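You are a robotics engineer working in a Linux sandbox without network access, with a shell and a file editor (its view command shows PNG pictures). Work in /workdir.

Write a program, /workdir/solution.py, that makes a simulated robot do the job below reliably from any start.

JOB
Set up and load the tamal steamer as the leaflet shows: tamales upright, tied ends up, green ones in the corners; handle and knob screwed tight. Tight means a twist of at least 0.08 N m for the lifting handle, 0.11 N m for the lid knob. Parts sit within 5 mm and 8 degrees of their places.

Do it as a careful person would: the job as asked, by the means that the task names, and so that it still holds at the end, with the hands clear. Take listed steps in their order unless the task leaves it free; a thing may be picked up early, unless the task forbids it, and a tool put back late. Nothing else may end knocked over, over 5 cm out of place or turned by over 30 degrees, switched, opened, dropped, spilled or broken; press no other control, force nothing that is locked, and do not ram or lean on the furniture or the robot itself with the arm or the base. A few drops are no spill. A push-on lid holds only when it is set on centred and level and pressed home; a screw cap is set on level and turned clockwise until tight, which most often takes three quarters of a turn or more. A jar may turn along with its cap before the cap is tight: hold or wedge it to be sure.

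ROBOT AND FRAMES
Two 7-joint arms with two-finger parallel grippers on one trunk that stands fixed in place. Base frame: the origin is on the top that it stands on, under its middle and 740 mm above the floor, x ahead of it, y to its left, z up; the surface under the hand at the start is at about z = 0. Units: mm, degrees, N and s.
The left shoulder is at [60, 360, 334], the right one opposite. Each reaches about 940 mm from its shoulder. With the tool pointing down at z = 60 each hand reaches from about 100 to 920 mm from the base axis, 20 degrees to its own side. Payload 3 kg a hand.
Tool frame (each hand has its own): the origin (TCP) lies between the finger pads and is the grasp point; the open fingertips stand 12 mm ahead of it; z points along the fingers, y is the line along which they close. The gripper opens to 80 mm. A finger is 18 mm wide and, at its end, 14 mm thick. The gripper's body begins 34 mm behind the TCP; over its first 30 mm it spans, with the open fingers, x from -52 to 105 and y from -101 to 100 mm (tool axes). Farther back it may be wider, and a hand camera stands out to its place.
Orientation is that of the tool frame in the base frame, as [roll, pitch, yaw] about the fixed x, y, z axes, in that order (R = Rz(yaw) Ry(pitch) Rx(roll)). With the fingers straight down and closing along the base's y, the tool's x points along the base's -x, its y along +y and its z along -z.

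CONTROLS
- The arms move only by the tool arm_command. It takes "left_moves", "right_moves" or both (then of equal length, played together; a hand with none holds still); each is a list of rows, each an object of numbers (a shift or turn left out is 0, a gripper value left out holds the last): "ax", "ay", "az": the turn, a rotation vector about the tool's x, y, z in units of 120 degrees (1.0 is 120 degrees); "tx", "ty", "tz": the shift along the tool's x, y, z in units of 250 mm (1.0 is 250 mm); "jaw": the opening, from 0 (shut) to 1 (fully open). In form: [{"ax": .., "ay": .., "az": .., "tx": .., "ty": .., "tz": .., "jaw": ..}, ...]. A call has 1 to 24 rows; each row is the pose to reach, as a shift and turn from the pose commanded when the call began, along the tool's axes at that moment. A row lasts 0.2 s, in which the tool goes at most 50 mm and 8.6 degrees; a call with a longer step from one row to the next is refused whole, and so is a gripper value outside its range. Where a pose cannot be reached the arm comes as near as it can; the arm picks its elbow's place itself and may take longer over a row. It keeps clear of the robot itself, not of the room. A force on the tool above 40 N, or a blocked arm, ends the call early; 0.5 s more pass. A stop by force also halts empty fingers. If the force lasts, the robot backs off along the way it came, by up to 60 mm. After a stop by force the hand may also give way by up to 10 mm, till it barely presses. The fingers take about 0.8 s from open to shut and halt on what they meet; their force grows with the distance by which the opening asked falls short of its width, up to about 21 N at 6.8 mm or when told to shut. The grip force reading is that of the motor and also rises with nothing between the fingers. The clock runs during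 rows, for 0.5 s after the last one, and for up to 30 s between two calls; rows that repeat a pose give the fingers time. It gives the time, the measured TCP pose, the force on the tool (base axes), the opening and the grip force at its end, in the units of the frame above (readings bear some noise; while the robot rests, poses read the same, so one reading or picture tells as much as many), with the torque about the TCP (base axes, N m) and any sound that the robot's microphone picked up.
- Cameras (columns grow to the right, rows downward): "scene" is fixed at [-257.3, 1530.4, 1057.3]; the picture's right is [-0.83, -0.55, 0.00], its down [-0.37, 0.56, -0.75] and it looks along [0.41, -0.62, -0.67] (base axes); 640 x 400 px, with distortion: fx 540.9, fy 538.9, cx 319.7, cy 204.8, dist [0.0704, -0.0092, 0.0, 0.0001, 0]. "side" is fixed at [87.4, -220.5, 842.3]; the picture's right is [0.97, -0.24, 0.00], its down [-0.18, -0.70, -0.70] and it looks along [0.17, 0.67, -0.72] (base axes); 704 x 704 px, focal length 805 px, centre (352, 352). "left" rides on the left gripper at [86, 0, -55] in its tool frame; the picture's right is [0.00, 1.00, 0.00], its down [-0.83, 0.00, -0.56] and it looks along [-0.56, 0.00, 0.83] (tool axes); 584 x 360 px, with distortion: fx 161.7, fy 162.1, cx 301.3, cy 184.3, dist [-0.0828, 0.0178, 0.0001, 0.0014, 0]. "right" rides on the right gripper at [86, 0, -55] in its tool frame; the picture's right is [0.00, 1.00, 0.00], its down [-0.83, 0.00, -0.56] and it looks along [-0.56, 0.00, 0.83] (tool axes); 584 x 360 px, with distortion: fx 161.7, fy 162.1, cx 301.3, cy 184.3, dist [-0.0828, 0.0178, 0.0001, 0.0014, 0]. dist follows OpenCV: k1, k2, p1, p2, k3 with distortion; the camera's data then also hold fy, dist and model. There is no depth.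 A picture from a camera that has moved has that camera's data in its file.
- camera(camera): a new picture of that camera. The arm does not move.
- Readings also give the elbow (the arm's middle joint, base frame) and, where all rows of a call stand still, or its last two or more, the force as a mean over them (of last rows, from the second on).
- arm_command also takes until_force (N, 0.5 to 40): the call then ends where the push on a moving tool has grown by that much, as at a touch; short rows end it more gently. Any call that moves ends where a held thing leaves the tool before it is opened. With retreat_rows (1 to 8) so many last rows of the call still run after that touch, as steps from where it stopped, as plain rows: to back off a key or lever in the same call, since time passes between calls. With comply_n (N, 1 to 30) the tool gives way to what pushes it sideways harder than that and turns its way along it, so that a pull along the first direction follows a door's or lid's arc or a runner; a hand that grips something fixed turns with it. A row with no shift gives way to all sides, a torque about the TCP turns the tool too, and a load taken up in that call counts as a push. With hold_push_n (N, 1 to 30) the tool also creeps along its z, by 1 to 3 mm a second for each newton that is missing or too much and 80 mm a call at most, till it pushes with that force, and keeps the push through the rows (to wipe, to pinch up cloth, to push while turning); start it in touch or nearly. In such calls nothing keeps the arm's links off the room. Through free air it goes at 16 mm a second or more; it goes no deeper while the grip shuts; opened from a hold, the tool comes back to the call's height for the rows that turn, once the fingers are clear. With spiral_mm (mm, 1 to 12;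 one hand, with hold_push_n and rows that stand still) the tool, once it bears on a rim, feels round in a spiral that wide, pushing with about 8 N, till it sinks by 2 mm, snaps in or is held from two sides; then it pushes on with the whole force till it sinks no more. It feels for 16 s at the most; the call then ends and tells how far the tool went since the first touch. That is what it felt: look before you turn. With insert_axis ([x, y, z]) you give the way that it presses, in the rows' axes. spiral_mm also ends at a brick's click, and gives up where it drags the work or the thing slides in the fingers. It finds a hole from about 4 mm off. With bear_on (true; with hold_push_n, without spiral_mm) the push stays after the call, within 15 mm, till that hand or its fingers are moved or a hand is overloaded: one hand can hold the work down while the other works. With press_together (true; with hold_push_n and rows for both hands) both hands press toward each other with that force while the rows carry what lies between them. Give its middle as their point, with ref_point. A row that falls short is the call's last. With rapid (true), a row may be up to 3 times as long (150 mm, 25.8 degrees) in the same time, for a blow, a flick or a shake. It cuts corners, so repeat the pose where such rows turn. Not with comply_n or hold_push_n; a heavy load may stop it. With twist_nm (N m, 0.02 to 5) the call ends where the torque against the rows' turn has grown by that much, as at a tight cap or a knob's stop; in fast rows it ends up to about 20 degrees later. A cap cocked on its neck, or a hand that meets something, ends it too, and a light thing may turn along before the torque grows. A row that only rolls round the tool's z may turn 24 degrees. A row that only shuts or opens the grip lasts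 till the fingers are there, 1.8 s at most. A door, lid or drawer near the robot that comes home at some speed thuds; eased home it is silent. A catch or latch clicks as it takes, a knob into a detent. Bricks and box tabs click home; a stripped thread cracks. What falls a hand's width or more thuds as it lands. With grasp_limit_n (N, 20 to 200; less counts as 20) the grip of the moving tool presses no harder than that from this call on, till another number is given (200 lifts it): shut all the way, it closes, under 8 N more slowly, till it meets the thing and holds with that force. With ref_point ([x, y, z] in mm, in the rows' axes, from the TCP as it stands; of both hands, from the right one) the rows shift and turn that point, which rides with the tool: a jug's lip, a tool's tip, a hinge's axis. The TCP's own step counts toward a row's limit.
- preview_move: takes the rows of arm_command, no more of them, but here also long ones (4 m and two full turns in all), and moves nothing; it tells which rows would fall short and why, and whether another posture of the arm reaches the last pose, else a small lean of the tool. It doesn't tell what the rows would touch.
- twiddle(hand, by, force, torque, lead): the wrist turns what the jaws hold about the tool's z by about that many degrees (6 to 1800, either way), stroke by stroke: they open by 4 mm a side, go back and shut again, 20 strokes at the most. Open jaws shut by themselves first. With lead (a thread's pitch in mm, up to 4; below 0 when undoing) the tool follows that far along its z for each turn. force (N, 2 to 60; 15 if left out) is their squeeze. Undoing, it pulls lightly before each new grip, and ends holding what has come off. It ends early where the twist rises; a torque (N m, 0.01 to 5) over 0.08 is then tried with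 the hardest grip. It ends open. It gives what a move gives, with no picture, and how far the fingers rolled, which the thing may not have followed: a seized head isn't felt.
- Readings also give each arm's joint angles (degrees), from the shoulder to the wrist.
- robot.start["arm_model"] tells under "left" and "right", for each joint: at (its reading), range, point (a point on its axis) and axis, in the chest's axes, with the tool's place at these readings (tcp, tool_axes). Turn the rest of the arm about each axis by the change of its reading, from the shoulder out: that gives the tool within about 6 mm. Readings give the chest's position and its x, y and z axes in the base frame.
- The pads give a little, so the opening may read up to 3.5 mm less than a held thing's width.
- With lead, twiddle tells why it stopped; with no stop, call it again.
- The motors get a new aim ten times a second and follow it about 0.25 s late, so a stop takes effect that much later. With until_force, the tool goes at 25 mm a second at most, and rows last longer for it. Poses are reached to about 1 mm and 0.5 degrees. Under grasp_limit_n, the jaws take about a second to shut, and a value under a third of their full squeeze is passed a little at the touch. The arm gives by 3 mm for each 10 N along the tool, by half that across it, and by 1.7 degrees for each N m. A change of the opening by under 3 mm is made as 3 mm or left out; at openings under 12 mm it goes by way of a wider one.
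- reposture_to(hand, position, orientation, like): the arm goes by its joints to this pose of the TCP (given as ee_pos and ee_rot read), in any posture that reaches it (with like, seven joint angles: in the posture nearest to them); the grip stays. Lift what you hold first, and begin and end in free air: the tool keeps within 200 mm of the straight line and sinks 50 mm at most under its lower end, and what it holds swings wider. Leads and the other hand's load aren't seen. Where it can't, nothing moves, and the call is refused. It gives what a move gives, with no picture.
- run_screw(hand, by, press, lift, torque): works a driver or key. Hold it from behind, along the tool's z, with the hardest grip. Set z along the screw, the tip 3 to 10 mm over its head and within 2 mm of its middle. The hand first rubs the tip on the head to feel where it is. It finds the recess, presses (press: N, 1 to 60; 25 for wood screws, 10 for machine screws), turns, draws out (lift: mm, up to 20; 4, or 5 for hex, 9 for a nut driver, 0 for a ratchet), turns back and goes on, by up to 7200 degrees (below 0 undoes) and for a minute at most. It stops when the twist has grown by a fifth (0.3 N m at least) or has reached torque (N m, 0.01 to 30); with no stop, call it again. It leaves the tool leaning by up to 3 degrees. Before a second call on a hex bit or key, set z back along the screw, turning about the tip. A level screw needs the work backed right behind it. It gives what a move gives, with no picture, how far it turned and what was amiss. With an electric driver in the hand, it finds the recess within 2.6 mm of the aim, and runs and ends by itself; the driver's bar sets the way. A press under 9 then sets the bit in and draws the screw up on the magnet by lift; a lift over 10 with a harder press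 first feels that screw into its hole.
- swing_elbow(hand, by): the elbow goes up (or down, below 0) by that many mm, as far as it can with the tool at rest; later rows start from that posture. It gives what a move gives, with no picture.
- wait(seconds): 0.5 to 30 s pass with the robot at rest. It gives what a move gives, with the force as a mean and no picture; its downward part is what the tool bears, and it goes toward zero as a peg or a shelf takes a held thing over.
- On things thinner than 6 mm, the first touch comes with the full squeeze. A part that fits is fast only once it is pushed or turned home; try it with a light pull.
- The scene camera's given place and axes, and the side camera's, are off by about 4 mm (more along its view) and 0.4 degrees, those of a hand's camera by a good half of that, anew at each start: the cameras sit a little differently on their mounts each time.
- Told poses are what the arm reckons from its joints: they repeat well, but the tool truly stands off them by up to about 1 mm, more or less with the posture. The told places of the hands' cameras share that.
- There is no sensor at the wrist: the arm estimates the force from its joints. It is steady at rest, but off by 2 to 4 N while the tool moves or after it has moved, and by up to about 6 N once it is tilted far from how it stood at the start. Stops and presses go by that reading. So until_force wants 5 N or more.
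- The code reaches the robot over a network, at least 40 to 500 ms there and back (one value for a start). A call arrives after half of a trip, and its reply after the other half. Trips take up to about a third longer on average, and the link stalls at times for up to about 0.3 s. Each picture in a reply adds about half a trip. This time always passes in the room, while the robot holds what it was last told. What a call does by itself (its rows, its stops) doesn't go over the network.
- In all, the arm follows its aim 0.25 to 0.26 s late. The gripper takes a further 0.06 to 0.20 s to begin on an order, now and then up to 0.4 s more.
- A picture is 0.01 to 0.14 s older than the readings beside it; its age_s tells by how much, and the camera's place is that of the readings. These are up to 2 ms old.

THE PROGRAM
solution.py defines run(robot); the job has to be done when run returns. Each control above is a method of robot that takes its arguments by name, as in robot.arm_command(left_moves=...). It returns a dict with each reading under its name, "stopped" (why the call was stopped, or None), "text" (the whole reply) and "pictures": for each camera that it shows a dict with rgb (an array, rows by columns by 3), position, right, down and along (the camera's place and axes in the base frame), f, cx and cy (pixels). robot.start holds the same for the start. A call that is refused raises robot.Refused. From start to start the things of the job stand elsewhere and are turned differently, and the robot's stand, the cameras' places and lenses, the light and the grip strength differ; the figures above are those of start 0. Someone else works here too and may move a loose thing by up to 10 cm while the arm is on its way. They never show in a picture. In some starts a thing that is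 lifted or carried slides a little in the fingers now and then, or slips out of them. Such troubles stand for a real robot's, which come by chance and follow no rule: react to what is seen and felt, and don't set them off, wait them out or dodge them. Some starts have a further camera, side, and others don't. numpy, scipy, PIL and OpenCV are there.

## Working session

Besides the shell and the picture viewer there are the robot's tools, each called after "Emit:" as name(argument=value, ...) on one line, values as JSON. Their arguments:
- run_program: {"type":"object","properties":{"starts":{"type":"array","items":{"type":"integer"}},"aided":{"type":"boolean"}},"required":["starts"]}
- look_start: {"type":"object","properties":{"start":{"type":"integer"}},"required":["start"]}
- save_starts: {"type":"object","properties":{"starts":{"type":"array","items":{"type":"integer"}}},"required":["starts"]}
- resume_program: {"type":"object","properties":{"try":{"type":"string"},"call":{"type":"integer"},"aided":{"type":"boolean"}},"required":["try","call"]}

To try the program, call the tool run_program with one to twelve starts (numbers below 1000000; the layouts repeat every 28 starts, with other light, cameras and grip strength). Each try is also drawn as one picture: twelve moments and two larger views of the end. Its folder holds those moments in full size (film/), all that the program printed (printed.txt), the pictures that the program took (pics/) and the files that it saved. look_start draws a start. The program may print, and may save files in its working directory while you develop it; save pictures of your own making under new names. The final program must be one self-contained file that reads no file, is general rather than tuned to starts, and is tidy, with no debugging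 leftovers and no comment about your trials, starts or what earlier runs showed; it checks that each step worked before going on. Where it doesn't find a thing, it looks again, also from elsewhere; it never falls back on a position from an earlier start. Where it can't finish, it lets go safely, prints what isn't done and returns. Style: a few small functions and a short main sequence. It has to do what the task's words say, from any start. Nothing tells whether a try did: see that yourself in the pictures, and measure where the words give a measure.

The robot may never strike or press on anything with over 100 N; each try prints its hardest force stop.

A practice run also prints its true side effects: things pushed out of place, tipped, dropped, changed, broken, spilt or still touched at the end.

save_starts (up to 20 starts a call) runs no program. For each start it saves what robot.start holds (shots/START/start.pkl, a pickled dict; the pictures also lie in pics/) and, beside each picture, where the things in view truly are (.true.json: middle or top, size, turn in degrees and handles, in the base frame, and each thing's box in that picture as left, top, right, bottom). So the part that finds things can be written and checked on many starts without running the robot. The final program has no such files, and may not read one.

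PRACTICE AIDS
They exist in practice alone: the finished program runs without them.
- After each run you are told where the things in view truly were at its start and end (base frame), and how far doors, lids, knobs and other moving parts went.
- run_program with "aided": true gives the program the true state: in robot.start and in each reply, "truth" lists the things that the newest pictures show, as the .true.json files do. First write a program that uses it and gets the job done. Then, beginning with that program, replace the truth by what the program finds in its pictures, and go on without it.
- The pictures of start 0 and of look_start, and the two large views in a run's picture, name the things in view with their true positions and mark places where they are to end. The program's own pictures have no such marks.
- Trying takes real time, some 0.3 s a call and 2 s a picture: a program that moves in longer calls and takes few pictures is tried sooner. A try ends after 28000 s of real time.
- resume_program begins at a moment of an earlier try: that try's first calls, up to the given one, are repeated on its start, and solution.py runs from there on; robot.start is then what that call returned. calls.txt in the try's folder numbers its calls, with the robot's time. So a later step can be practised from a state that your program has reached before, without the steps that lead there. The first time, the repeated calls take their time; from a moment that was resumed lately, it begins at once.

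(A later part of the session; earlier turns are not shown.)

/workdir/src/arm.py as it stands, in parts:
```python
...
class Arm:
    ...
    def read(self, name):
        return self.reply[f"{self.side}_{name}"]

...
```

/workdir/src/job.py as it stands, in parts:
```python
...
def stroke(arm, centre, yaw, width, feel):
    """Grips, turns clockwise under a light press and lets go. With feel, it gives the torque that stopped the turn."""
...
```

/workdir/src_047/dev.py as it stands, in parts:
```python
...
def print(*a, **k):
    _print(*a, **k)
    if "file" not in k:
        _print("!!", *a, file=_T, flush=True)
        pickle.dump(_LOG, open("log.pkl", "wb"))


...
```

```bash
cd /workdir; cat src/job.py
```

```text
# Finding, fetching and fitting

VANTAGES = [((330, 800, 400), -90), ((480, 260, 360), 0), ((290, 680, 340), 0), ((330, 280, 380), 0), ((430, 560, 400), 0),
            ((420, 880, 400), 0)]
WAYS = [(0, 30), (0, 35), (0, 40), (0, 45), (0, 25), (0, 10), (0, 0), (180, 0), (180, 15), (180, 30), (180, 45)]
AROUND = sorted(product((0, -2, 2, -4, 4, -6, 6), (0, -1.5, 1.5)), key=lambda shift: np.hypot(shift[0] / 2, shift[1]))


def relief(site, others=()):
    """The heights of what is known to stand on the table, a little widened, on a grid of millimetres."""
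    things = [(ROOM, np.zeros(3)), (POT_ROOM, site.pot), (LEAFLET, site.leaflet), (STAND, site.stand), (LID_SOLIDS, site.lid),
              (SOCKET, site.socket), *[([divider(silver).body], pose) for (silver, _), pose in site.dividers.items()], *others]
    solids = [placed(solid, pose) for model, pose in things if pose is not None for solid in model]
    heights = np.zeros((1800, 1800), np.float32)
    for solid in sorted(solids, key=lambda solid: solid[:, 2].max()):
        cv2.fillConvexPoly(heights, cv2.convexHull(np.int32(solid[:, :2].round()) + 500), float(solid[:, 2].max()))
    return cv2.dilate(heights, np.ones((7, 7)))


def buried(heights, points):
    x, y = np.clip(np.int32(points[:, :2]) + 500, 0, 1799).T
    return points[:, 2] < heights[y, x]


def has_room(heights, pos, attitude, opening, fold=320):
    """Whether the hand can stand there, clear of the arm itself and of what is on the table."""
    axes, finger = tool_axes(*attitude), FINGER_CORE + [0, opening / 2, 0]
    if np.linalg.norm(pos - 213 * axes[:, 2] - SHOULDER) < fold or abs(attitude[0] - bearing(pos) + 45) > 150:
        return False
    return not any(buried(heights, pos + part @ axes.T).any() for part in (finger, finger * [1, -1, 1], HAND))


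def seek(arm, finder, level, first):
    for camera, yaw in VANTAGES[first:] + VANTAGES[:first]:
        pose = finder(arm.look_down(camera, yaw), at(camera, level), 330)
        if pose is not None:
            return pose
    raise Trouble("it is nowhere to be seen")


def close_in(arm, finder, pose, hover, jaw=80, above=210):
    """Looks from the hovering pose, or from beside it, until the thing stays where it was last seen."""
    asides = [(0, 0, 0), (0, -25, 15), (-20, 20, 35)]
    for _ in range(6):
        pos, *attitude = hover(pose)
        arm.travel(pos + asides[0], *attitude, jaw=jaw, above=above)
        found = finder(arm.look(), pose, 110)
        note("close", found)
        if found is None:
            asides.pop(0)
        elif apart(found, pose) < 5:
            return found
        else:
            pose = found
        if not asides:
            break
    raise Trouble("it was lost from sight")


def take(arm, pos, width, yaw, lean=0.0, room=20):
    arm.jaws(width + room)
    arm.travel(pos + 22 * UP, yaw, lean)
    arm.reach_round(pos)
    if not max(0.45 * width, width - 3.5) < arm.jaws(0) < width + 3.5:
        raise Trouble("the grip missed")
    arm.hold()
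    arm.strength = arm.read("grip_force")


def seat(arm, pos, yaw, clear, slack, shifts=((0, 0),), lean=0.0, step=3):
    """Lowers what is held from `clear` above pos; where it catches, it tries again a little aside."""
    for along, across in shifts:
        aim = pos + along * heading(yaw) + across * heading(yaw + 90)
        arm.travel(aim + clear * UP, yaw, lean)
        arm.lower(aim, step, force=6)
        if arm.goal[2] < pos[2] + slack:
            return
        arm.rise(pos[2] + clear)
    raise Trouble("it does not go into its place")


def inspect(arm, site, tries):
    """Looks down on the pot, each try from another side, and notes where it stands now."""
    view = arm.look_down(at(site.pot, 270 if site.lid is None else 330) + 15 * heading(90 + 100 * tries), 90)
    pot = find_pot(view, site.pot, 110) if site.lid is None else None
    note("pot", pot)
    site.pot = site.pot if pot is None else pot
    return view


def twist_felt(arm, **options):
    """The mean torque about the tool while it turns clockwise by small steps."""
    readings = []
    for _ in range(6):
        arm.send([{"az": 2 / 120}, {"az": 4 / 120}], **options)
        readings.append(arm.read("torque")[2])
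    return np.mean(readings)


def stroke(arm, centre, yaw, width, feel):
    """Grips, turns clockwise under a light press and lets go. With feel, it gives the torque that stopped the turn."""
    arm.travel(centre, yaw, jaw=width + 10, above=centre[2])
    if abs(arm.jaws(0) - width) > 3.5:
        raise Trouble("the grip missed")
    stopped = arm.send([{"az": 15 * k / 120} for k in range(1, 16)], hold_push_n=12, twist_nm=0.25 if feel else 0.4)
    torque = twist_felt(arm, hold_push_n=12) if feel and stopped else 0.0
    arm.send([{"tz": -3.5 / 250}])
    arm.release()
    torque -= twist_felt(arm) if feel and stopped else 0.0
    arm.adopt(yaw - 140)
    note("stroke", stopped, torque, arm.goal, arm.yaw)
    arm.move(centre, yaw, 0, 0)
    return torque


def recover(arm):
    """Puts what is still held back where it was taken from, lets go and rises."""
    if arm.taken_at:
        pos, yaw, lean, *_ = arm.taken_at
        arm.travel(pos + 60 * UP, yaw, lean, above=235)
        try:
            seat(arm, pos + UP, yaw, 30, 10, AROUND[:5], lean)
        except Trouble:
            arm.lower(pos)
    arm.release()
    arm.rise(235)


# Things that fell

def vacant(site, poses):
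    """Which of these poses lie neither on the leaflet nor where a divider is known to stand."""
    upright = abs(np.cos(np.radians(poses[:, 5]))) < 0.35
    taken = [upright & (np.linalg.norm(poses[:, :3] - pose[:3], axis=1) < 25) for pose in site.dividers.values()]
    return ~np.any([*taken, (poses[:, 0] > site.leaflet[0] - 15 + 0.6 * poses[:, 2]) & (poses[:, 1] > site.leaflet[1])], 0)


def locate(arm, site, stray, places):
    """Takes pictures from all round at one place after another, until they show the thing. Gives its pose."""
    heights = relief(site)
    for near in places:
        views, yaws = [], (0, -90) if near[0] < 470 else (-90, -150)
        for offset in [*circle(110, 270, 7), 240 * UP]:
            cameras = [(at(near, 0) + offset + 35 * heading(yaw), yaw) for yaw in yaws]
            usable = [(camera, yaw) for camera, yaw in cameras if has_room(heights, overhead(camera, yaw)[0], (yaw, OVERHEAD), 80)]
            views += [arm.look_down(camera, yaw, above=170) for camera, yaw in usable[:1]]
        pose, score = find_stray(views, stray, near, site.pot, partial(vacant, site)) if views else (None, 0)
        note("stray", pose, score, len(views))
        if score > stray.enough:
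            return pose
    raise Trouble("it is nowhere to be seen")


def ways_to_pick(heights, stray, pose):
    """Poses and openings in which the fingers close about squarely on a thing that lies anyhow, the plainest first."""
    attitudes = np.array(list(product(bearing(pose) + np.arange(-189, 100, 6), (-20, -10, 0, 15, 30, 45), range(-45, 46, 9))))
    axes, body, options = tool_axes(*attitudes.T), placed(stray.body, pose), []
    for point, across, width, slack in stray.grips:
        way = turn("ZYX", pose[3:])[:, across] @ axes
        askew = np.degrees(np.arccos(np.minimum(abs(way[:, 1]), 1)))
        costs = 60 * askew / slack + slack + abs(attitudes[:, 1:]).sum(1) / 2 + abs(point[0]) / 3
        for k, depth, room in product(np.flatnonzero(askew < slack), (0, 7, 11), (22, 12)):
            pos = placed(np.array(point), pose) - (depth - width / 2 * abs(way[k, 2])) * axes[k, :, 2]
            options.append((costs[k] + 2 * depth - room, k, pos, width + room))
    for _, k, pos, opening in sorted(options, key=lambda option: option[0]):
        x, y, z = abs(((body - pos) @ axes[k] - [0, 0, 14]).clip(None, [500, 500, 0])).T
        touched = (x < 12) & (y > opening / 2 - 2) & (z > 0) | (x < 120) & (y < 105) & (z > 40)
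        if not touched.any() and all(has_room(heights, pos - back * axes[k, :, 2], attitudes[k], opening) for back in (0, 20, 45)):
            yield pos, attitudes[k], opening


def way_to_drag(heights, stray, pose):
    """Where the shut fingertips press on it, and the least obstructed shift after which it can be picked up."""
    body = placed(stray.body, pose)
    shifts = [length * heading(pose[3] + angle) for length in (50, 85) for angle in range(0, 360, 30)]
    shifts.sort(key=lambda shift: sum(buried(heights, body + share * shift + 8 * UP).mean() for share in (0.3, 0.6, 1)))
    attitudes = list(product((0, 15, 30, 45), wrap(pose[3] + np.arange(0, 360, 15), bearing(pose) - 45)))
    for shift in sorted(shifts[:6], key=lambda shift: not any(ways_to_pick(heights, stray, pose + np.r_[shift, 0, 0, 0]))):
        for (lean, yaw), point in product(attitudes, product((0, 25, -25, 50, -50), (0, 8, -8, 16, -16), [0])):
            pos = placed(np.array(point), pose) + 13 * UP
            if all(has_room(heights, pos + share * shift, (yaw, lean), 0) for share in (0, 0.3, 0.6, 1)):
                return pos, shift, yaw, lean
    raise Trouble("the hand has no room where it lies")


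def drag(arm, pos, shift, yaw, lean):
    arm.travel(pos + 25 * UP, yaw, lean, jaw=0)
    arm.lower(pos - 15 * UP, step=3, force=6)
    arm.send([arm.row(arm.pos + share * shift, arm.rot) for share in np.linspace(-0.1, 1, 24).clip(0)], hold_push_n=10)
    arm.send([{"tz": -8 / 250}])
    arm.adopt()
    arm.rise(150)


def way_to_lay(heights, spot, held, yaw):
    """The pose of the tool, at about that yaw, in which the held points lie as flat as may be on the spot."""
    attitudes = product(wrap(yaw + np.array([0, 30, -30]), -110, 180), range(-20, 46, 5), range(-30, 31, 10))
    for attitude in sorted(attitudes, key=lambda way: round(np.ptp(held @ tool_axes(*way)[2]))):
        points = held @ tool_axes(*attitude).T
        pos = at(spot - points.mean(0), 2 - points[:, 2].min())
        if has_room(heights, pos + 8 * UP, attitude, 80):
            return pos, attitude
    raise Trouble("there is no room to lay it down")


def lay_aside(arm, heights, stray, pose, spot, pos, attitude, opening):
    """Picks a thing up that way and lays it on the spot."""
    axes = tool_axes(*attitude)
    place, posture = way_to_lay(heights, spot, (placed(stray.body, pose) - pos) @ axes, attitude[0] - pose[3])
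    arm.travel(pos - 45 * axes[:, 2], *attitude, jaw=opening)
    arm.lower(pos + 2 * axes[:, 2], step=3, force=6)
    if arm.jaws(0, limit=30) > 1:
        arm.taken_at = (place, *posture)
        arm.move(at(arm.goal, pos[2] + 60), step=6)
        arm.travel(place + 30 * UP, *posture, above=290)
        arm.lower(place - 10 * UP, step=3, force=6)
    arm.release(22)
    arm.move(arm.goal - 30 * arm.rot[:, 2])
    arm.rise(150)


def bare_spot(arm, site):
    if site.spot is None:
        choose_spot(site, seek(arm, partial(loose_tamales, colour=green, site=site), BOARD, 1))
    return site.spot + [55, 0, 0]


def retrieve(arm, site, stray, ready):
    """Brings a thing that fell to the bare spot, until it lies there ready. Gives its pose."""
    spot = bare_spot(arm, site)
    places = [place for place in (arm.let_go, (site.pot + site.stand) / 2, site.stand, site.pot, spot) if place is not None]
    for _ in range(7):
        pose = locate(arm, site, stray, places)
        if apart(pose, spot) < 80 and ready(pose):
            return pose
        heights = relief(site, [(thing.solids, other) for thing in (LID, KNOB) for other in find_all(arm.view, thing, at(pose, 0), 220)])
        way = next(ways_to_pick(heights, stray, pose), None)
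        note("pick", *(way or ()))
        if way is None:
            drag(arm, *way_to_drag(heights, stray, pose))
        else:
            lay_aside(arm, heights, stray, pose, spot, *way)
        places.insert(0, arm.goal if way is None or apart(arm.goal, spot) > 150 else spot)
    raise Trouble("it could not be picked up")


def park(helper):
    helper.travel(np.array([420.0, -360.0, 380.0]), above=380)


def hand_over(arm, site, silver):
    """The right hand takes a fallen divider by its long edges and holds it upright, for the left to take by its top."""
    pose = retrieve(arm, site, divider(silver), lambda pose: pose[2] < 8 and abs(wrap(pose[3] - 85, 0, 180)) > 21)
    yaw = wrap(pose[3] + 180 * (silver != (abs(wrap(pose[5])) < 90)), 85)
    helper, meeting = site.helper, np.array([500.0, 100.0, 270.0])
    arm.travel(at(site.pot, 390), above=390)
    try:
        helper.travel(at(pose, 30) - 40 * heading(yaw), yaw, jaw=74, above=270)
        helper.lower(at(helper.goal, 8), step=2, force=6)
        if abs(helper.jaws(0, limit=30) - 53) > 3:
            raise Trouble("the grip missed")
        helper.hold()
        helper.travel(meeting, above=270)
        helper.move(bank=90)
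        arm.move(meeting + [76, 10, 120])
        take(arm, meeting + [76, 10, 32.5], 2.6, 0, room=12)
        helper.release(14)
        helper.move(meeting - [0, 80, 0])
    finally:
        if helper.taken_at:
            arm.jaws(30)
            arm.travel(at(site.pot, 390), above=390)
        recover(helper)
        park(helper)


# Rack, handle and dividers

def calibrate(arm, site):
    """Measures the table's colour and the camera's true place on the hand, with the rack's holes as a pattern."""
    rack = close_in(arm, rack_pose, seek(arm, rack_pose, RACK_TOP, 0), lambda pose: (at(pose, 105), -90))
    views = []
    for pose in [(at(rack, 105), -90), (at(rack, 105), 90), (at(rack, 105), 0), overhead(at(rack, 215), 0)]:
        arm.travel(*pose, above=105)
        views.append(arm.look())
    sightings = [find_rack(view, rack, 30) for view in views]
    mount, miss = solve_mount(views, sightings) if all(sightings) else (None, np.inf)
    note("mount", mount, miss)
    if miss > 0.25:
        raise Trouble("the pictures of the rack do not agree")
    arm.mount, arm.table = mount, table_colour(views[-1])
    site.pot = seek(arm, find_pot, 0, 2)
    site.leaflet = find_leaflet(arm.look_down(at(site.pot, 330) - [0, 120, 0], 90), site.pot[:3] + [220, -150, 0], 160)
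    note("leaflet", site.leaflet)


def place_rack(arm, site):
    rack = close_in(arm, rack_pose, seek(arm, rack_pose, RACK_TOP, 0), lambda pose: (at(pose, 100), 0), 40)
    take(arm, at(rack, 55), 5.2, 0)
    site.bare = rack
    seat(arm, at(site.pot, 66), 0, 100, 12, AROUND, step=5)
    arm.release(16)


def rack_seated(view, site):
    site.rack = rack_pose(view, at(site.pot, RACK_SEAT), 12)
    note("rack", site.rack)
    return site.rack is not None and apart(site.rack, site.pot) < 14


def start_handle(arm, site):
    handle = close_in(arm, find_handle, seek(arm, find_handle, 0, 0), lambda pose: (at(pose, 115), 90), 50)
    site.socket = handle
    take(arm, at(handle, 68), 23.3, 90)
    seat(arm, at(site.rack, 109), bearing(site.rack) + 90, 18, 7, AROUND, step=2)
    stroke(arm, arm.goal, arm.yaw, 23.3, False)


def handle_started(view, site):
    """The handle's head hides the rack's hub and is much darker than the rack round it."""
    if not rack_seated(view, site):
        return False
    head, rack = (np.median(view.values(view.g, at(site.rack, z) + circle(radius, 0))) for radius, z in [(7, 118), (35, RACK_SEAT)])
    note("head", head / rack)
    return head < 0.45 * rack


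def tighten_handle(arm, site):
    """The handle is tight when it drags the rack round although that is pressed onto the pot's floor."""
    centre, yaw = at(site.rack, 112), bearing(site.rack) + 90
    arm.travel(centre, yaw, jaw=40)
    for _ in range(8):
        stroke(arm, centre, yaw, 23.3, False)
        rack = rack_pose(arm.look(), site.rack, 12)
        note("rack", rack)
        if rack is not None:
            site.rack, turned = rack, abs(wrap(rack[3] - site.rack[3], 0, 180))
            if turned > 25:
                site.tight.add("handle")
                return


def centre_rack(arm, site):
    if apart(site.rack, site.pot) > 1.5:
        take(arm, at(site.rack, 112), 23.3, wrap(np.degrees(np.arctan2(*(site.pot - site.rack)[1::-1])) + 90, bearing(site.pot), 180))
        arm.move(at(site.pot, 113), step=2)
        arm.release()


def rack_centred(view, site):
    return handle_started(view, site) and apart(site.rack, site.pot) < 2.5


def take_divider(arm, site, silver, side):
    """Takes it by its top edge, from the stand or from where it fell. Gives how far from its middle it is held."""
    if site.stand is None:
        site.stand = close_in(arm, find_stand, seek(arm, find_stand, 0, 0), lambda pose: overhead(at(pose, 250), 0))
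        site.dividers = {key: upright(divider_slot(site, *key)) for key in product((True, False), (-1, 1))}
    site.dividers.pop((silver, side), None)
    slot = divider_slot(site, silver, side)
    edge = find_top_edge(arm.look_down(at(slot, 218), slot[3]), slot, silver)
    note("plate", edge)
    if edge is None:
        hand_over(arm, site, silver)
        arm.taken_at = (at(slot, 66) + 36 * heading(slot[3]), slot[3], 0)
        return 36
    gap = {station: apart(edge[:3] + station * heading(edge[3]), site.pot) for station in (36, 58, -58)}
    station = 36 if gap[36] > 140 else max(gap, key=gap.get)
    take(arm, at(edge, 66) + station * heading(edge[3]), 2.6, edge[3], room=10)
    return station


def place_divider(arm, site, silver, side):
    station, place = take_divider(arm, site, silver, side), divider_place(site, silver, side)
    seat(arm, at(place, 84.5) + abs(station) * heading(place[3]), place[3] - 180 * (station < 0), 88, 12, AROUND, step=4)
    arm.release(7)
    site.dividers[silver, side] = upright(place)


def upright(edge):
    return np.r_[edge - [0, 0, 27, 0], 0, 90]


def divider_slot(site, silver, side):
    return np.r_[placed(np.array([0, 17 * side - 68 * silver, 60.0]), site.stand), site.stand[3]]


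def divider_place(site, silver, side):
    yaw = site.pot[3] + 90 * silver
    return np.r_[at(site.pot, 78.4) + side * 23.5 * heading(yaw + 90), yaw]


def divider_seated(view, site, silver, side):
    """Both ends of its top edge show as a bright or red line against the pot's wall, where they belong."""
    feature, shares = view.g if silver else view.r - view.g, []
    for end in [(-70, -50), (50, 70)]:
        strip = view.values(feature, placed(box(end, (-6, 6), (0, 0), 1.01).reshape(13, -1, 3), divider_place(site, silver, side)))
        shares.append(np.mean(strip[4:9].max(0) - np.maximum(strip[0], strip[-1]) > 0.04))
    note("ridge", np.array(shares))
    return min(shares) > 0.6


# Tamales

def tuft(pose):
    """The grasp point at the tied end, high enough for the fingertips to clear what the tamal lies on."""
    point = placed(np.array([41.0, 0, 0]), pose)
    return at(point, max(point[2] + 2, 17 + BOARD * (point[2] > 22)))


def way_to_grip(heights, pose):
    """The tool's yaw and lean for a tamal's tuft: an upright one as it was put down, a lying one best from beyond."""
    ways = [(flip + angle, 30) for angle in (0, 90, 45, -45) for flip in (0, 180)] if stands(pose) else WAYS
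    ways = [(wrap(pose[3] + angle, bearing(pose) - 45), lean) for angle, lean in ways]
    return next((way for way in ways if has_room(heights, tuft(pose), way, 38)), None)


def way_to_nudge(site, pose, others):
    """How one fingertip swings an end of a lying tamal toward the free board: the tool's start and stop, yaw and lean."""
    options, before, after = [], relief(site, [(TAMAL_ROOM, pose), *others]), relief(site, others)
    for end in (1, -1):
        side = np.sign((pose[:3] + 42 * end * heading(pose[3]) - site.row[:3]) @ heading(pose[3] + 90))
        swung = pose[3] - 38 * end * side
        result = np.r_[pose[:3] + 20 * end * (heading(swung) - heading(pose[3])), swung, 0, 0]
        yaws = bearing(pose) - 45 + np.arange(-140, 141, 4)
        for fold, gap, lean, yaw, finger in product((320, 304), (45, 35, 29), (30, 38, 45, 15, 0), yaws, (47, -47)):
            start, stop = (placed(np.array([along * end, across * side, 12]), pose[:4]) - finger * heading(yaw + 90)
                           for along, across in [(42, gap), (28, -18)])
            if has_room(before, start, (yaw, lean), 80, fold) and has_room(after, stop, (yaw, lean), 80, fold):
                options.append((way_to_grip(after, result) is None, -end, start, stop, yaw, lean))
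                break
    if not options:
        raise Trouble("the hand has no room at the tamal")
    return min(options)[2:]


def nudge(arm, start, stop, yaw, lean):
    arm.travel(start + 40 * UP, yaw, lean, jaw=80, above=150)
    arm.lower(start)
    arm.move(stop, step=5, until_force=10)
    arm.move(arm.goal + 0.1 * (start - stop))
    arm.rise(150)


def pinch(arm, pose, yaw, lean, colour):
    """Takes a tamal by its tuft. A banana leaf bears only about half of the grip's force, so its width is felt out."""
    arm.travel(tuft(pose) + 25 * UP, yaw, lean, jaw=38, above=140)
    arm.reach_round(tuft(pose), slack=8)
    squeeze, width = max(2.3, 72 / arm.strength), 20 if colour is green else 16
    for _ in range(3):
        opening, width = width - squeeze, arm.jaws(width - squeeze, limit=20)
        note("pinch", opening, width, arm.read("grip_force"))
        if opening + 0.6 * squeeze < width < 25:
            return arm.hold()
        arm.jaws(28)
    raise Trouble("the grip missed")


def stand_up(arm, site, pose, colour):
    """Stands the tamal in the fingers on the bare spot. After an awkward grip it is only laid where the first one lay."""
    arm.move(at(arm.goal, 118), step=15)
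    if arm.lean < 25 or abs(wrap(arm.yaw - pose[3])) > 90:
        arm.move(at(site.lane, 118), wrap(arm.yaw - pose[3] + site.lane[3], -100))
        arm.lower(at(tuft(site.lane), 33), step=8)
    else:
        arm.move(at(site.spot, 118), -90)
        arm.move(lean=-30)
        arm.move(lean=max(plumb_lean(arm.look(), colour), -56))
        note("plumb", arm.lean)
        arm.move(at(site.spot, 100))
        arm.lower(at(site.spot, 88), step=2, force=6)
    arm.release(20)
    arm.rise(140)


def loose_tamales(view, near, half, colour, site):
    return [pose for pose in find_tamales(view, near, half, colour) if apart(pose, site.pot) > 110] or None


def choose_spot(site, row):
    """A bare spot beyond the end of the row of tamales, where the hand keeps clear of the leaflet."""
    site.row, site.lane = np.median(row, 0), min(row, key=lambda pose: pose[1])
    site.spot = np.array([max(site.row[0] + 115, 525), site.lane[1] - 75, 0])
    if site.leaflet is not None:
        site.spot[1] = min(site.spot[1], site.leaflet[1] - 165)


def survey(arm, pose, colour):
    """A tamal's exact pose from two pictures, and the other tamales around it."""
    def hover(pose):
        return np.array([np.clip(pose[0] + 40, 300, max(500, pose[0] + 20)), pose[1], 140]), 0, 30

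    pose, first = close_in(arm, partial(find_tamal, colour=colour), pose, hover, above=140), arm.view
    arm.move(arm.goal - [0, 70, 0])
    pose = refine_tamal([first, arm.look()], pose)
    note("survey", pose)
    others = [other for kind in (green, corn) for other in find_tamales(first, pose, 120, kind)]
    return pose, [(TAMAL_ROOM, other) for other in others if apart(other, pose) > 25]


def take_upright_tamal(arm, site, colour):
    """Ends with a tamal of that colour hanging in the fingers; a lying one is first stood up."""
    pose = None
    for _ in range(8):
        if pose is None:
            found = seek(arm, partial(loose_tamales, colour=colour, site=site), BOARD, 1)
            if site.spot is None:
                choose_spot(site, found)
            pose = min(found, key=lambda pose: (not stands(pose), apart(pose, site.spot)))
        pose, others = survey(arm, pose, colour)
        way = way_to_grip(relief(site, others), pose)
        note("way", way, len(others))
        if way is None:
            nudge(arm, *way_to_nudge(site, pose, others))
            continue
        pinch(arm, pose, *way, colour)
        if stands(pose):
            return
        stand_up(arm, site, pose, colour)
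        pose = arm.goal - [40, 0, 0]
    raise Trouble("no tamal could be stood up")


def load_tamal(arm, site, colour, cell, axis):
    take_upright_tamal(arm, site, colour)
    place = placed(np.array([*cell, RACK_SEAT + 91.5]), site.pot)
    yaw = wrap(site.pot[3] + axis, bearing(place), 180)
    arm.move(at(arm.goal, 150), step=15)
    arm.move(at(site.pot, 150) + (at(arm.goal, 0) - at(site.pot, 0)) * min(1, 190 / apart(arm.goal, site.pot)))
    arm.travel(at(place, 228), yaw, 30, above=228)
    seat(arm, place, yaw, 112, 20, AROUND[:9], 30, step=5)
    arm.release(10)


def tamal_loaded(view, site, colour, cell, axis):
    top = placed(circle(6, RACK_SEAT + 96) + [*cell, 0], site.pot)
    note("tuft", view.values(colour(view), top).mean())
    return view.values(colour(view), top).mean() > 0.5


# Lid and knob

def place_lid(arm, site):
    lid = close_in(arm, find_lid, seek(arm, find_lid, 0, 0), lambda pose: (at(pose, 125), 0), 60)
    take(arm, at(lid, 71.5), 5.2, 0)
    seat(arm, at(site.pot, 160), 0, 50, 4, AROUND)
    arm.release(16)
    site.lid = at(site.pot, LID_SEAT)


def lid_seated(view, site):
    site.lid = find_lid(view, at(site.pot, LID_SEAT), 30)
    note("lid", site.lid)
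    return site.lid is not None and apart(site.lid, site.pot) < 4


def start_knob(arm, site):
    knob = seek(arm, find_knob, 0, 2)
    if apart(knob, SHOULDER) < 300:
        knob = close_in(arm, find_knob, knob, lambda pose: (at(pose, 85), bearing(pose) + 20, 25), 70)
        take(arm, at(knob, 24), 32.5, arm.yaw, 25)
        seat(arm, at(site.bare, 24), arm.yaw, 25, 3, lean=25)
        arm.release(16)
        knob = at(site.bare, 0)
    knob = close_in(arm, find_knob, knob, lambda pose: (at(pose, 75), 90), 70)
    take(arm, at(knob, 24), 32.5, 90)
    seat(arm, at(site.lid, 171), bearing(site.lid) + 90, 20, 8, AROUND, step=2)
    stroke(arm, arm.goal, arm.yaw, 32.5, False)


def knob_started(view, site):
    site.knob = next(iter(find_all(view, FITTED_KNOB, at(site.pot, LID_SEAT + 59), 20)), None)
    note("knob", site.knob)
    return site.knob is not None and apart(site.knob, site.pot) < 5


def tighten_knob(arm, site):
    centre, yaw = at(site.knob, 173.5), bearing(site.knob) + 90
    arm.travel(centre, yaw, jaw=50)
    if any(stroke(arm, centre, yaw, 32.5, True) > 0.16 for _ in range(8)):
        site.tight.add("knob")


# The sequence

def step(name, act, check, **details):
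    return name, partial(act, **details), partial(check, **details)


STEPS = [step("finding the pot", calibrate, lambda view, site: True),
         step("the rack", place_rack, rack_seated),
         step("the lifting handle", start_handle, handle_started),
         step("tightening the handle", tighten_handle, lambda view, site: handle_started(view, site) and "handle" in site.tight),
         step("centring the rack", centre_rack, rack_centred),
         *[step(f"a {name} divider", place_divider, divider_seated, silver=name == "silver", side=side)
           for name in ("silver", "red") for side in (-1, 1)],
         *[step("a green tamal", load_tamal, tamal_loaded, colour=green, cell=(x, y), axis=0) for y in (45.5, -45.5) for x in (-45.5, 45.5)],
         *[step("a corn tamal", load_tamal, tamal_loaded, colour=corn, cell=48 * heading(axis)[:2], axis=axis) for axis in (180, 90, -90, 0)],
         step("the lid", place_lid, lid_seated),
         step("the knob", start_knob, knob_started),
         step("tightening the knob", tighten_knob, lambda view, site: knob_started(view, site) and "knob" in site.tight)]


def attempt(arm, site, name, act, check):
    """Does a step and looks whether it worked, up to six times."""
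    for tries in range(6):
        try:
            try:
                act(arm, site)
            except Trouble as trouble:
                print(f"Trouble with {name}: {trouble}.")
                recover(arm)
            if site.pot is not None and check(inspect(arm, site, tries), site):
                return True
        except Trouble as trouble:
            print(f"Trouble after {name}: {trouble}.")
    return False


def run(robot):
    arm = Arm(robot, "left")
    site = SimpleNamespace(helper=Arm(robot, "right"), pot=None, leaflet=None, socket=None, stand=None, spot=None, lid=None,
                           dividers={}, tight=set())
    park(site.helper)
    for number, details in enumerate(STEPS):
        if not attempt(arm, site, *details):
            print("Not done:", ", ".join(name for name, *_ in STEPS[number:]))
            return
    print("The steamer is set up and loaded.")
```

```bash
cd /workdir; cat src/dev.py; cat build.py; cat ed.py; cat lg.py; cat sm.sh ev.sh tv.sh; cat exp/e16.py; ls; ls tries 2>/dev/null | tail -20
```

```text
# ---- development hook ----
import pickle, traceback
_LOG = []
_T = open("trace.txt", "w")
_ARM = []


def note(*items):
    def f(x):
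        if isinstance(x, (np.ndarray, float, np.floating)):
            return str(np.round(x, 2).tolist())
        return str(x)[:110]
    print("   #", *map(f, items), file=_T, flush=True)


_look, _send, _attempt, _run = Arm.look, Arm.send, attempt, run


def _dev_look(self):
    r = self.robot.camera(camera=self.side)
    c = r["pictures"][self.side]
    ok, jpg = cv2.imencode(".png", np.asarray(c["rgb"]))
    _LOG.append(dict(tag=traceback.extract_stack()[-2].name, step=_ARM[-1] if _ARM else "", pic={k: v for k, v in c.items() if k != "rgb"}, png=jpg, truth=r.get("truth"),
                     pos=self.read("ee_pos"), rot=self.read("ee_rot"), width=self.read("gripper_width"), mount=self.mount, table=self.table))
    print("   look", len(_LOG) - 1, file=_T, flush=True)
    self.view = View(c, self.measured(), self.read("gripper_width"), self.mount, self.table)
    return self.view


def _dev_send(self, rows, **options):
    try:
        return _send(self, rows, **options)
    finally:
        r = self.reply
        extra = [l[:110] for l in r["text"].split("\n") if l.strip() and not l.startswith(("left", "right", "chest", "clock", "stops so far"))]
        names = "<".join([f.name for f in traceback.extract_stack()[-2:-7:-1] if f.name not in ("move", "attempt", "run", "rise")][:2])
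        j = lambda v: ",".join(map(str, v))
        print(f"{r['clock']:.0f} {self.side[0]} {names} n{len(rows)}", j(self.read("ee_pos")), f"y{wrap(self.read('ee_rot')[2]+180):.0f} l{-self.read('ee_rot')[1]:.0f}", "F", j(self.read("force")), "T", self.read("torque")[2],
              "w", self.read("gripper_width"), self.read("grip_force"), "q", j([round(q) for q in self.read("joint angles")]), *extra, file=_T, flush=True)


def attempt(arm, site, name, act, check):
    _ARM.append(name)
    print("==", name, {k: getattr(v, "__name__", v) for k, v in act.keywords.items()}, file=_T, flush=True)
    return _attempt(arm, site, name, act, check)


_print = print


def print(*a, **k):
    _print(*a, **k)
    if "file" not in k:
        _print("!!", *a, file=_T, flush=True)
        pickle.dump(_LOG, open("log.pkl", "wb"))


def run(robot):
    try:
        _run(robot)
    finally:
        pickle.dump(_LOG, open("log.pkl", "wb"))


Arm.look, Arm.send = _dev_look, _dev_send
import sys,re
parts=[open(f'/workdir/src/{n}.py').read().strip('\n') for n in ('arm','see','job')]
text='\n\n\n'.join(parts)+'\n'
if sys.argv[1:2]==['final']:
    text=''.join(l for l in text.splitlines(True) if not l.strip().startswith('note('))
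else:
    text+=open('/workdir/src/dev.py').read()+'\n'+'\n'.join(sys.argv[1:])+'\n'
open('/workdir/solution.py','w').write(text)
compile(text,'solution.py','exec');print(len(text.splitlines()),'lines')
def sub(path, pairs):
    s=open(path).read()
    for a,b in pairs:
        assert s.count(a)==1,(a,s.count(a))
        s=s.replace(a,b)
    open(path,'w').write(s)
def between(path,a,b,new):
    s=open(path).read();i=s.index(a);j=s.index(b,i)
    open(path,'w').write(s[:i]+new+s[j:])
A,S,J='src/arm.py','src/see.py','src/job.py'
import pickle,glob,numpy as np,cv2,sys
exec(open('/workdir/src/arm.py').read());exec(open('/workdir/src/see.py').read())
note=print
exec(open('/workdir/src/job.py').read())
from mont import mont
np.set_printoptions(suppress=True,precision=2,linewidth=200)
def log(run,s=None):
    d=glob.glob(f'/workdir/runs/{int(run):03d}_start{"*" if s is None else s}')[0];return pickle.load(open(d+'/log.pkl','rb'))
def V(e):
    p=dict(e['pic']);p['rgb']=cv2.imdecode(e['png'],1)
    return View(p,(np.array(e['pos'],float),turn('xyz',e['rot'])),e['width'],e['mount'],e['table'])
def img(v,scale=1.5): return cv2.resize(np.ascontiguousarray(v.picture['rgb'][:,:,::-1]),None,fx=scale,fy=scale,interpolation=cv2.INTER_CUBIC)
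def tr(e,n): return sorted([t for t in e['truth'] if n in t['name']],key=lambda t:t['centre'][1])
def rect(v,c,half,pitch):
    ch=[v.plan(np.float32(np.asarray(v.picture['rgb'])[:,:,k]),np.array(c,float),half,pitch)[0] for k in (2,1,0)]
    return np.uint8(np.clip(np.dstack(ch),0,255))
def draw(v,solids,pose,scale=3,pad=25,crop=True):
    im=img(v,scale);p,n=outline(v,solids,pose);px=v.project(placed(p,pose))
    for q in px[::2]: cv2.circle(im,tuple(np.int32(np.round((q+.5)*scale-.5))),1,(0,255,255),-1)
    if crop and len(px):
        lo=np.maximum(px.min(0)-pad,0)*scale;hi=(px.max(0)+pad)*scale
        im=im[int(lo[1]):int(hi[1]),int(lo[0]):int(hi[0])]
    return im
if __name__=='__main__':
    run,s=sys.argv[1].split('_');L=log(run,s);ks=[int(k) for k in sys.argv[2:]]
    mont([img(V(L[k]),1.5 if len(ks)<3 else 1) for k in ks],'v/a.png',1 if len(ks)<3 else 2)
#!/bin/bash
# sm.sh RUN : troubles with context
for d in /workdir/runs/$(printf %03d $1)_start*; do echo "--- $(basename $d)"; grep -B${2:-1} '^!! [TN][ro]' $d/trace.txt | grep -v "^--" | sed 's/the commanded pose.*//; s/(left hand)//; s/the force on the tool changed by as much as was asked/touch/' | cut -c1-190; grep "passed its limit" $d/trace.txt | cut -c1-110; done
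#!/bin/bash
# ev.sh RUN : recovery events
for d in /workdir/runs/$(printf %03d $1)_start${2:-*}; do echo "--- $(basename $d)"; grep -E '^!! [TNF]|# (stray|pick)|leant|passed its limit' $d/trace.txt | sed 's/\.[0-9]*\([],]\)/\1/g' | cut -c1-${W:-130}; done
#!/bin/bash
# tv.sh RUN_START from to  : compact trace view
f=$(ls -d /workdir/runs/$(printf %03d ${1%_*})_start${1#*_})/trace.txt
sed -n "/${2:-==}/,/${3:-ZZZ}/p" $f | grep -v "twist_felt" | sed 's/the commanded pose.*//; s/(left hand)//; s/the force on the tool changed by as much as was asked/touch/' | if [ -z "$Q" ]; then sed 's/ q [-0-9,]*//' | grep -v "travel<"; else cat; fi | cut -c1-190
def new_site(robot):
    site = SimpleNamespace(helper=Arm(robot, "right"), pot=None, leaflet=None, socket=None, stand=None, spot=None, lid=None, dividers={}, tight=set())
    park(site.helper); return site
def drop_once(rng, low=200, hi=0.9):
    plain, f = Arm.send, rng.uniform(0, hi)
    def send(self, rows, **o):
        if self.taken_at and self.goal[2] > low:
            Arm.send = plain
            rows[int(f * len(rows))]["jaw"] = min(1, (self.read("gripper_width") + 12) / 80)
            plain(self, rows, **o); self.adopt(); self.taken_at = None; self.let_go = self.goal
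            raise Trouble("let go on purpose")
        return plain(self, rows, **o)
    Arm.send = send
def _run(robot):
    arm = Arm(robot, "left"); site = new_site(robot)
    rng = np.random.default_rng(int(abs(robot.start["pictures"]["scene"]["position"][0]) * 100))
    for d in STEPS[:3]:
        attempt(arm, site, *d)
    drops = [(0, 2), (1, 2), (2, 3), (1, 3)][rng.integers(4)]
    for k, d in enumerate(STEPS[5:9]):
        if k in drops: drop_once(rng)
        if not attempt(arm, site, *d): print("FAILED", k); break
        if k == drops[1]: break
build.py
c1.py
c2.py
c3.py
c4.py
c4o.py
c5.py
c6.py
c7.py
c8.py
c9.py
d1.py
d10.py
d11.py
d12.py
d2.py
d3.py
d4.py
d5.py
d6.py
d7.py
d8.py
d9.py
dump.py
ed.py
endcheck.py
ev.sh
exp
explib.py
f1.py
f2.py
geo.py
kin.py
lay.py
lf.py
lg.py
lg47.py
mont.py
mounts.pkl
p1.py
p2.py
p3.py
p4.py
p5.py
p6.py
p7.py
p8.py
pics
runs
s1.py
s10.py
s11.py
s12.py
s2.py
s3.py
s4.py
s5.py
s6.py
s7.py
s8.py
s9.py
shots
sm.sh
solution.py
src
src_029
src_047
st1.py
start0
strays.pkl
t0.py
t1.py
t10.py
t11.py
t12.py
t2.py
t3.py
t4.py
t5.py
t6.py
t7.py
t8.py
t9.py
tv.sh
v
vt.py
x1.py
```

```bash
cd /workdir; ./tv.sh 55_4 "== the lifting handle" | head -70; cat endcheck.py
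```

```text
== the lifting handle {}
   look 12
   look 13
   # close [195.28, 779.98, 0.0, 0.0]
90 l jaws<take n1 194.3,779.5,115.0 y90 l-0 F -1.4,-1.7,0.6 T 0.2 w 43.0 0.0
93 l lower<reach_round n5 195.4,779.8,67.9 y90 l-0 F 0.0,0.9,1.8 T 0.13 w 43.0 0.1
94 l jaws<take n1 195.4,779.8,68.0 y90 l-0 F -1.2,0.2,1.8 T 0.1 w 22.8 42.9
101 l lower<seat n9 299.1,535.5,116.5 y126 l-0 F -0.9,0.9,2.2 T 0.03 w 22.8 43.0 stopped in row 8 : touch; 
102 l lower<seat n4 299.0,535.6,116.5 y126 l-0 F 0.1,0.3,2.6 T -0.04 w 22.8 42.6 stopped in row 3 : touch; 
103 l seat<start_handle n1 299.0,535.5,126.5 y126 l-0 F -0.9,-1.5,-2.3 T 0.05 w 22.8 42.9
106 l lower<seat n9 299.4,533.3,116.5 y126 l-0 F 1.0,0.1,1.8 T 0.16 w 22.8 42.6 stopped in row 8 : touch; 
108 l lower<seat n4 299.5,533.5,116.5 y126 l-0 F 0.7,-0.4,1.7 T 0.12 w 22.8 43.5 stopped in row 3 : touch; 
108 l seat<start_handle n1 299.2,533.0,127.1 y126 l-0 F 0.7,0.9,-3.9 T -0.01 w 22.8 43.3
112 l lower<seat n9 297.7,536.6,116.4 y126 l-0 F -1.4,1.1,-0.4 T 0.18 w 22.8 43.2 stopped in row 7 : touch; 
113 l lower<seat n4 297.5,536.6,116.5 y126 l-0 F -1.0,-0.2,-1.4 T 0.19 w 22.8 43.7 stopped in row 2 : touch; 
114 l seat<start_handle n1 297.3,536.4,126.9 y126 l-0 F 0.9,0.8,-2.0 T 0.11 w 22.8 42.9
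117 l lower<seat n9 299.4,535.8,116.7 y126 l0 F 0.2,0.2,-1.0 T 0.09 w 22.8 42.7 stopped in row 7 : touch; 
118 l lower<seat n4 299.5,536.1,116.6 y126 l0 F -1.0,-0.3,0.2 T 0.1 w 22.8 43.3 stopped in row 3 : touch; 
119 l seat<start_handle n1 299.5,535.8,126.6 y127 l0 F -1.8,0.5,-2.0 T 0.01 w 22.8 43.1
122 l lower<seat n9 297.0,534.5,116.9 y126 l-0 F -0.1,0.0,-1.6 T 0.12 w 22.8 42.7 stopped in row 7 : touch; 
123 l lower<seat n4 297.2,534.7,116.7 y126 l-0 F -0.8,-0.6,-0.3 T 0.1 w 22.8 42.8 stopped in row 2 : touch; 
124 l seat<start_handle n1 296.8,534.6,126.7 y126 l-0 F -0.9,2.0,-1.8 T -0.01 w 22.8 42.8
127 l lower<seat n9 301.2,534.4,116.6 y126 l-0 F 0.4,-1.2,-0.2 T 0.18 w 22.8 43.4 stopped in row 7 : touch; 
128 l lower<seat n4 301.3,534.3,116.5 y126 l-0 F -1.2,-1.1,0.7 T 0.19 w 22.8 43.6 stopped in row 2 : touch; 
129 l seat<start_handle n1 301.1,533.8,126.3 y126 l-0 F -1.2,-0.4,-3.9 T 0.06 w 22.8 43.3
132 l lower<seat n9 298.2,532.2,116.8 y126 l-0 F -2.3,-1.1,-0.6 T 0.07 w 22.8 42.8 stopped in row 7 : touch; 
133 l lower<seat n4 298.3,532.1,116.6 y126 l0 F -0.6,-0.4,-1.0 T 0.06 w 22.8 43.1 stopped in row 3 : touch; 
134 l seat<start_handle n1 297.9,531.6,126.5 y126 l0 F 0.5,-1.0,-0.9 T 0.07 w 22.8 42.7
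137 l lower<seat n9 298.7,537.7,116.8 y126 l-0 F -1.2,0.3,-0.6 T 0.35 w 22.8 42.9 stopped in row 7 : touch; 
138 l lower<seat n4 298.5,537.8,116.5 y126 l-0 F -0.8,1.1,-0.5 T 0.31 w 22.8 43.0 stopped in row 3 : touch; 
139 l seat<start_handle n1 298.4,537.7,127.2 y126 l-0 F -1.3,0.0,-3.1 T 0.12 w 22.8 43.4
142 l lower<seat n9 296.2,536.5,116.7 y126 l0 F -0.9,-0.4,-0.8 T 0.37 w 22.8 43.1 stopped in row 7 : touch; 
143 l lower<seat n4 295.9,536.2,116.5 y126 l0 F -0.4,1.6,-1.3 T 0.21 w 22.8 42.7 stopped in row 3 : touch; 
144 l seat<start_handle n1 296.2,535.7,127.2 y126 l0 F 1.3,-0.6,-1.4 T -0.02 w 22.8 42.8
147 l lower<seat n9 301.1,531.9,117.0 y126 l-0 F -1.2,-0.9,-1.5 T 0.1 w 22.8 43.0 stopped in row 7 : touch; 
148 l lower<seat n5 301.2,532.3,116.7 y126 l-0 F -1.5,-0.4,-1.1 T 0.13 w 22.8 43.0 stopped in row 3 : touch; 
149 l seat<start_handle n1 301.1,531.8,127.0 y126 l-0 F -2.6,-0.2,-1.8 T 0.02 w 22.8 43.5
152 l lower<seat n9 296.4,538.2,116.7 y126 l-0 F -0.5,-1.1,-0.7 T 0.12 w 22.8 42.9 stopped in row 7 : touch; 
153 l lower<seat n4 296.6,538.2,116.3 y126 l-0 F -1.8,-0.6,6.2 T 0.14 w 22.8 42.7 stopped in row 3 : touch; 
154 l seat<start_handle n1 296.2,538.1,126.8 y126 l-0 F -0.9,0.1,-3.5 T 0.02 w 22.8 42.4
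157 l lower<seat n9 302.1,532.6,116.8 y126 l0 F 0.0,1.4,-1.4 T 0.08 w 22.8 43.0 stopped in row 8 : touch; 
159 l lower<seat n4 302.3,532.7,116.7 y126 l0 F -0.7,-0.6,-1.0 T 0.03 w 22.8 42.4 stopped in row 3 : touch; 
160 l seat<start_handle n1 301.3,532.4,126.6 y126 l0 F -2.3,-0.4,-4.0 T -0.04 w 22.8 42.9
162 l lower<seat n9 299.7,531.3,116.5 y126 l-0 F -2.7,-0.7,-1.5 T 0.04 w 22.8 42.4 stopped in row 7 : touch; 
164 l lower<seat n4 299.6,531.4,116.4 y126 l-0 F -0.7,0.4,0.2 T 0.04 w 22.8 43.5 stopped in row 3 : touch; 
165 l seat<start_handle n1 299.4,531.1,126.9 y126 l-0 F -2.3,-0.9,-2.7 T -0.01 w 22.8 43.2
168 l lower<seat n9 297.5,539.0,117.2 y126 l0 F -2.5,-1.2,-1.1 T 0.23 w 22.8 42.9 stopped in row 7 : touch; 
169 l lower<seat n5 297.4,539.1,116.9 y126 l0 F -0.3,-1.4,-0.6 T 0.14 w 22.8 43.1 stopped in row 2 : touch; 
170 l seat<start_handle n1 296.9,539.3,126.3 y126 l0 F -1.6,1.0,-2.5 T -0.04 w 22.8 43.3
172 l lower<seat n9 294.7,537.8,116.6 y126 l-0 F -1.9,-0.6,2.8 T 0.24 w 22.8 42.8 stopped in row 7 : touch; 
174 l lower<seat n4 294.9,538.0,116.4 y126 l-0 F -1.6,0.4,2.2 T 0.2 w 22.8 43.0 stopped in row 2 : touch; 
175 l seat<start_handle n1 294.5,537.5,126.6 y126 l-0 F 0.4,-1.4,-3.9 T 0.11 w 22.8 43.1
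178 l lower<seat n9 302.1,530.7,117.1 y126 l0 F 0.5,0.2,-2.5 T 0.1 w 22.8 43.1 stopped in row 7 : touch; 
179 l lower<seat n5 302.1,530.7,116.8 y126 l0 F -0.9,2.1,0.0 T 0.08 w 22.8 43.0 stopped in row 2 : touch; 
180 l seat<start_handle n1 302.0,530.1,126.9 y126 l0 F -1.1,1.7,-2.7 T 0.03 w 22.8 42.8
183 l lower<seat n9 295.2,539.1,117.2 y127 l-0 F -0.9,1.8,-3.0 T 0.14 w 22.8 42.7 stopped in row 7 : touch; 
184 l lower<seat n5 295.3,539.4,117.4 y127 l-0 F -1.6,1.5,-0.4 T 0.12 w 22.8 43.1 stopped in row 2 : touch; 
184 l seat<start_handle n1 294.9,539.8,126.7 y127 l-0 F -1.2,-1.0,-3.8 T 0.16 w 22.8 43.0
187 l lower<seat n9 302.9,531.6,117.1 y126 l0 F 0.0,1.2,-2.1 T 0.33 w 22.8 42.7 stopped in row 7 : touch; 
189 l lower<seat n5 303.0,531.9,116.8 y126 l0 F -1.6,1.5,-1.1 T 0.35 w 22.8 43.3 stopped in row 3 : touch; 
190 l seat<start_handle n1 302.6,531.6,126.2 y126 l0 F -0.2,-0.4,-3.3 T 0.26 w 22.8 43.6
192 l lower<seat n9 300.6,529.0,117.6 y126 l0 F -0.1,0.6,-2.6 T 0.08 w 22.8 43.1 stopped in row 7 : touch; 
194 l lower<seat n5 301.0,529.1,117.7 y126 l-0 F -0.6,2.0,1.0 T 0.05 w 22.8 43.0 stopped in row 2 : touch; 
194 l seat<start_handle n1 300.5,529.1,126.7 y126 l0 F -0.6,2.1,-2.2 T -0.05 w 22.8 42.8
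197 l lower<seat n9 296.7,540.3,117.3 y126 l-0 F -2.2,-1.6,0.1 T 0.1 w 22.8 43.1 stopped in row 6 : touch; 
198 l lower<seat n5 296.7,540.3,117.2 y126 l-0 F -1.9,-0.2,-1.2 T 0.1 w 22.8 42.8 stopped in row 3 : touch; 
200 l seat<start_handle n1 296.3,540.7,126.9 y126 l-0 F -1.2,-0.6,-2.0 T 0.08 w 22.8 43.2
203 l lower<seat n9 293.0,539.1,117.1 y127 l0 F 0.5,0.3,-2.0 T 0.23 w 22.8 42.7 stopped in row 7 : touch; 
204 l lower<seat n5 293.2,538.8,116.9 y127 l0 F -0.3,-0.1,-1.8 T 0.12 w 22.8 42.3 stopped in row 3 : touch; 
205 l seat<start_handle n1 293.0,538.8,127.5 y127 l0 F 1.5,-0.4,-2.7 T -0.01 w 22.8 43.3
```

```bash
cd /workdir; for r in 046 048 049 050 051 052 053 054 055; do for d in runs/${r}_start*; do echo -n "$(basename $d) "; awk '/== the lifting handle/{f=1} /== tightening the handle/{f=0} f&&/lower<seat/{last=$5} f&&/# stroke/{print last, $(NF-3),$(NF-2),$(NF-1); exit}' $d/trace.txt; echo; done; done | grep -v '^$' | awk '{print $1,$2,$5}' | column -c 200
```

```text
bash: column: command not found
```

```bash
cd /workdir; cat > z1.py <<'E'
import glob,re
for name,nxt in [('== the lifting handle','== tightening the handle'),('== the knob','== tightening the knob')]:
  print(name)
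  out=[]
  for d in sorted(glob.glob('runs/0[2-5]*_start*')):
    try: t=open(d+'/trace.txt').read()
    except: continue
    if name not in t: continue
    t=t[t.index(name):]; t=t[:t.index(nxt)] if nxt in t else t
    zs=[l.split()[4].split(',')[2] for l in t.split('\n') if 'lower<seat' in l and len(l.split())>5 and l.split()[1]=='l']
    if not zs: zs=[l.split()[3].split(',')[2] for l in t.split('\n') if 'lower<seat' in l]
    st=re.findall(r'# stroke.*?\[(.*?)\]',t)
    out.append(f"{d[5:].replace('_start','/')}:{'|'.join(zs[1::2][:3] or zs)}>{st[0].split(',')[2].strip() if st else None}")
  print('  '.join(out[-75:]))
E
python3 z1.py; cat runs/055_start4/printed.txt | head -30; cat shots/4/*.true.json | head -c 100; ls shots | head -40
```

```text
== the lifting handle
026/0:113.1>111.2  026/3:113.2>111.4  026/6:113.4>111.7  029/0:113.2>111.2  029/6:114.0>112.5  029/7:113.2>112.6  040/0:112.8>112.3  040/1:113.5>111.2  040/10:113.1>112.3  040/2:113.4>111.3  043/2:113.6>111.5  043/27:113.4>112.9  043/7:112.7>111.9  045/0:113.0>111.4  045/21:113.4>116.3  045/27:115.7>115.0  045/8:112.6>110.9  046/57:113.1>111.5  046/59:113.8>111.4  046/60:113.0>112.2  046/61:113.4>111.4  046/62:>None  046/65:113.2>111.3  046/66:112.9>116.0  046/67:114.1>112.1  046/68:114.3>112.0  046/69:113.0>111.1  046/70:113.3>112.6  046/71:113.4>111.7  048/72:113.2>112.2  048/73:113.2>112.6  048/74:116.1|115.9>114.0  048/75:113.7>112.9  048/76:112.8>111.9  048/78:113.3>116.0  048/79:113.0>112.0  048/80:112.5>110.8  048/81:113.0>112.5  048/82:116.0|115.9>115.4  049/0:114.2|84.3>112.1  049/11:108.8>87.4  049/13:113.5|84.4>112.5  049/15:113.5|84.5>111.6  049/17:113.1>111.3  049/19:113.4|85.0>112.9  049/2:113.5|84.1>111.6  049/22:113.0>116.3  049/25:>None  049/4:112.9|104.7|104.8>112.8  049/6:113.7|84.3>113.0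  049/9:139.6>None  050/0:113.1|84.6>111.3  050/19:113.5>112.4  051/19:113.2>112.7  051/22:>None  052/19:113.1>112.2  053/19:113.0>112.8  054/19:113.3|84.6|84.2>112.4  054/2:113.2|84.3>111.6  055/13:113.5|84.5|85.4>111.8  055/15:113.3|84.6|109.3>111.4  055/17:113.6|84.2>113.1  055/2:113.8|84.6|84.7>111.9  055/4:116.5|116.5|116.5>None  055/6:84.7|84.8>None
== the knob
040/1:180.2|180.5|175.0>174.3  043/2:174.8>172.9  043/7:174.4>173.7  045/0:180.2|174.5>173.7  045/27:175.8>174.1  045/8:180.0|181.5|180.0>174.2  046/57:174.5>172.7  046/60:174.8>174.5  046/61:180.1|180.3|181.7>173.7  046/65:174.8>173.8  046/66:180.3>174.2  046/67:182.3|182.4|180.7>173.2  046/68:175.5>175.0  046/69:180.5>174.8  046/70:181.3|174.4>172.5  046/71:180.5|181.6|180.3>173.6  048/72:175.1>174.4  048/73:175.0>174.4  048/75:>None  048/76:175.3>173.1  048/78:175.0>173.2  048/80:174.4>173.0  048/81:175.0>173.0  048/82:180.3>174.0
Trouble with the lifting handle: it does not go into its place.
Trouble with the lifting handle: the arm fell short of a pose.
Trouble after the lifting handle: the arm fell short of a pose.
Trouble with the lifting handle: it was lost from sight.
Trouble with the lifting handle: the arm fell short of a pose.
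Trouble with the lifting handle: the arm fell short of a pose.
Trouble after the lifting handle: the arm fell short of a pose.
Trouble with the lifting handle: it was lost from sight.
Trouble with a silver divider: the hand met something on its way.
Trouble after a silver divider: let go on purpose.
Trouble with a silver divider: it does not go into its place.
Trouble with a silver divider: it does not go into its place.
Trouble with a silver divider: it does not go into its place.
Trouble with a silver divider: it does not go into its place.
Trouble with a silver divider: it is nowhere to be seen.
FAILED 0
0
1
10
11
12
13
14
15
16
17
18
19
2
20
21
22
23
24
25
26
27
28
29
3
30
31
32
33
34
35
36
37
38
39
4
5
6
7
8
9cat: 'shots/4/*.true.json': No such file or directory
```

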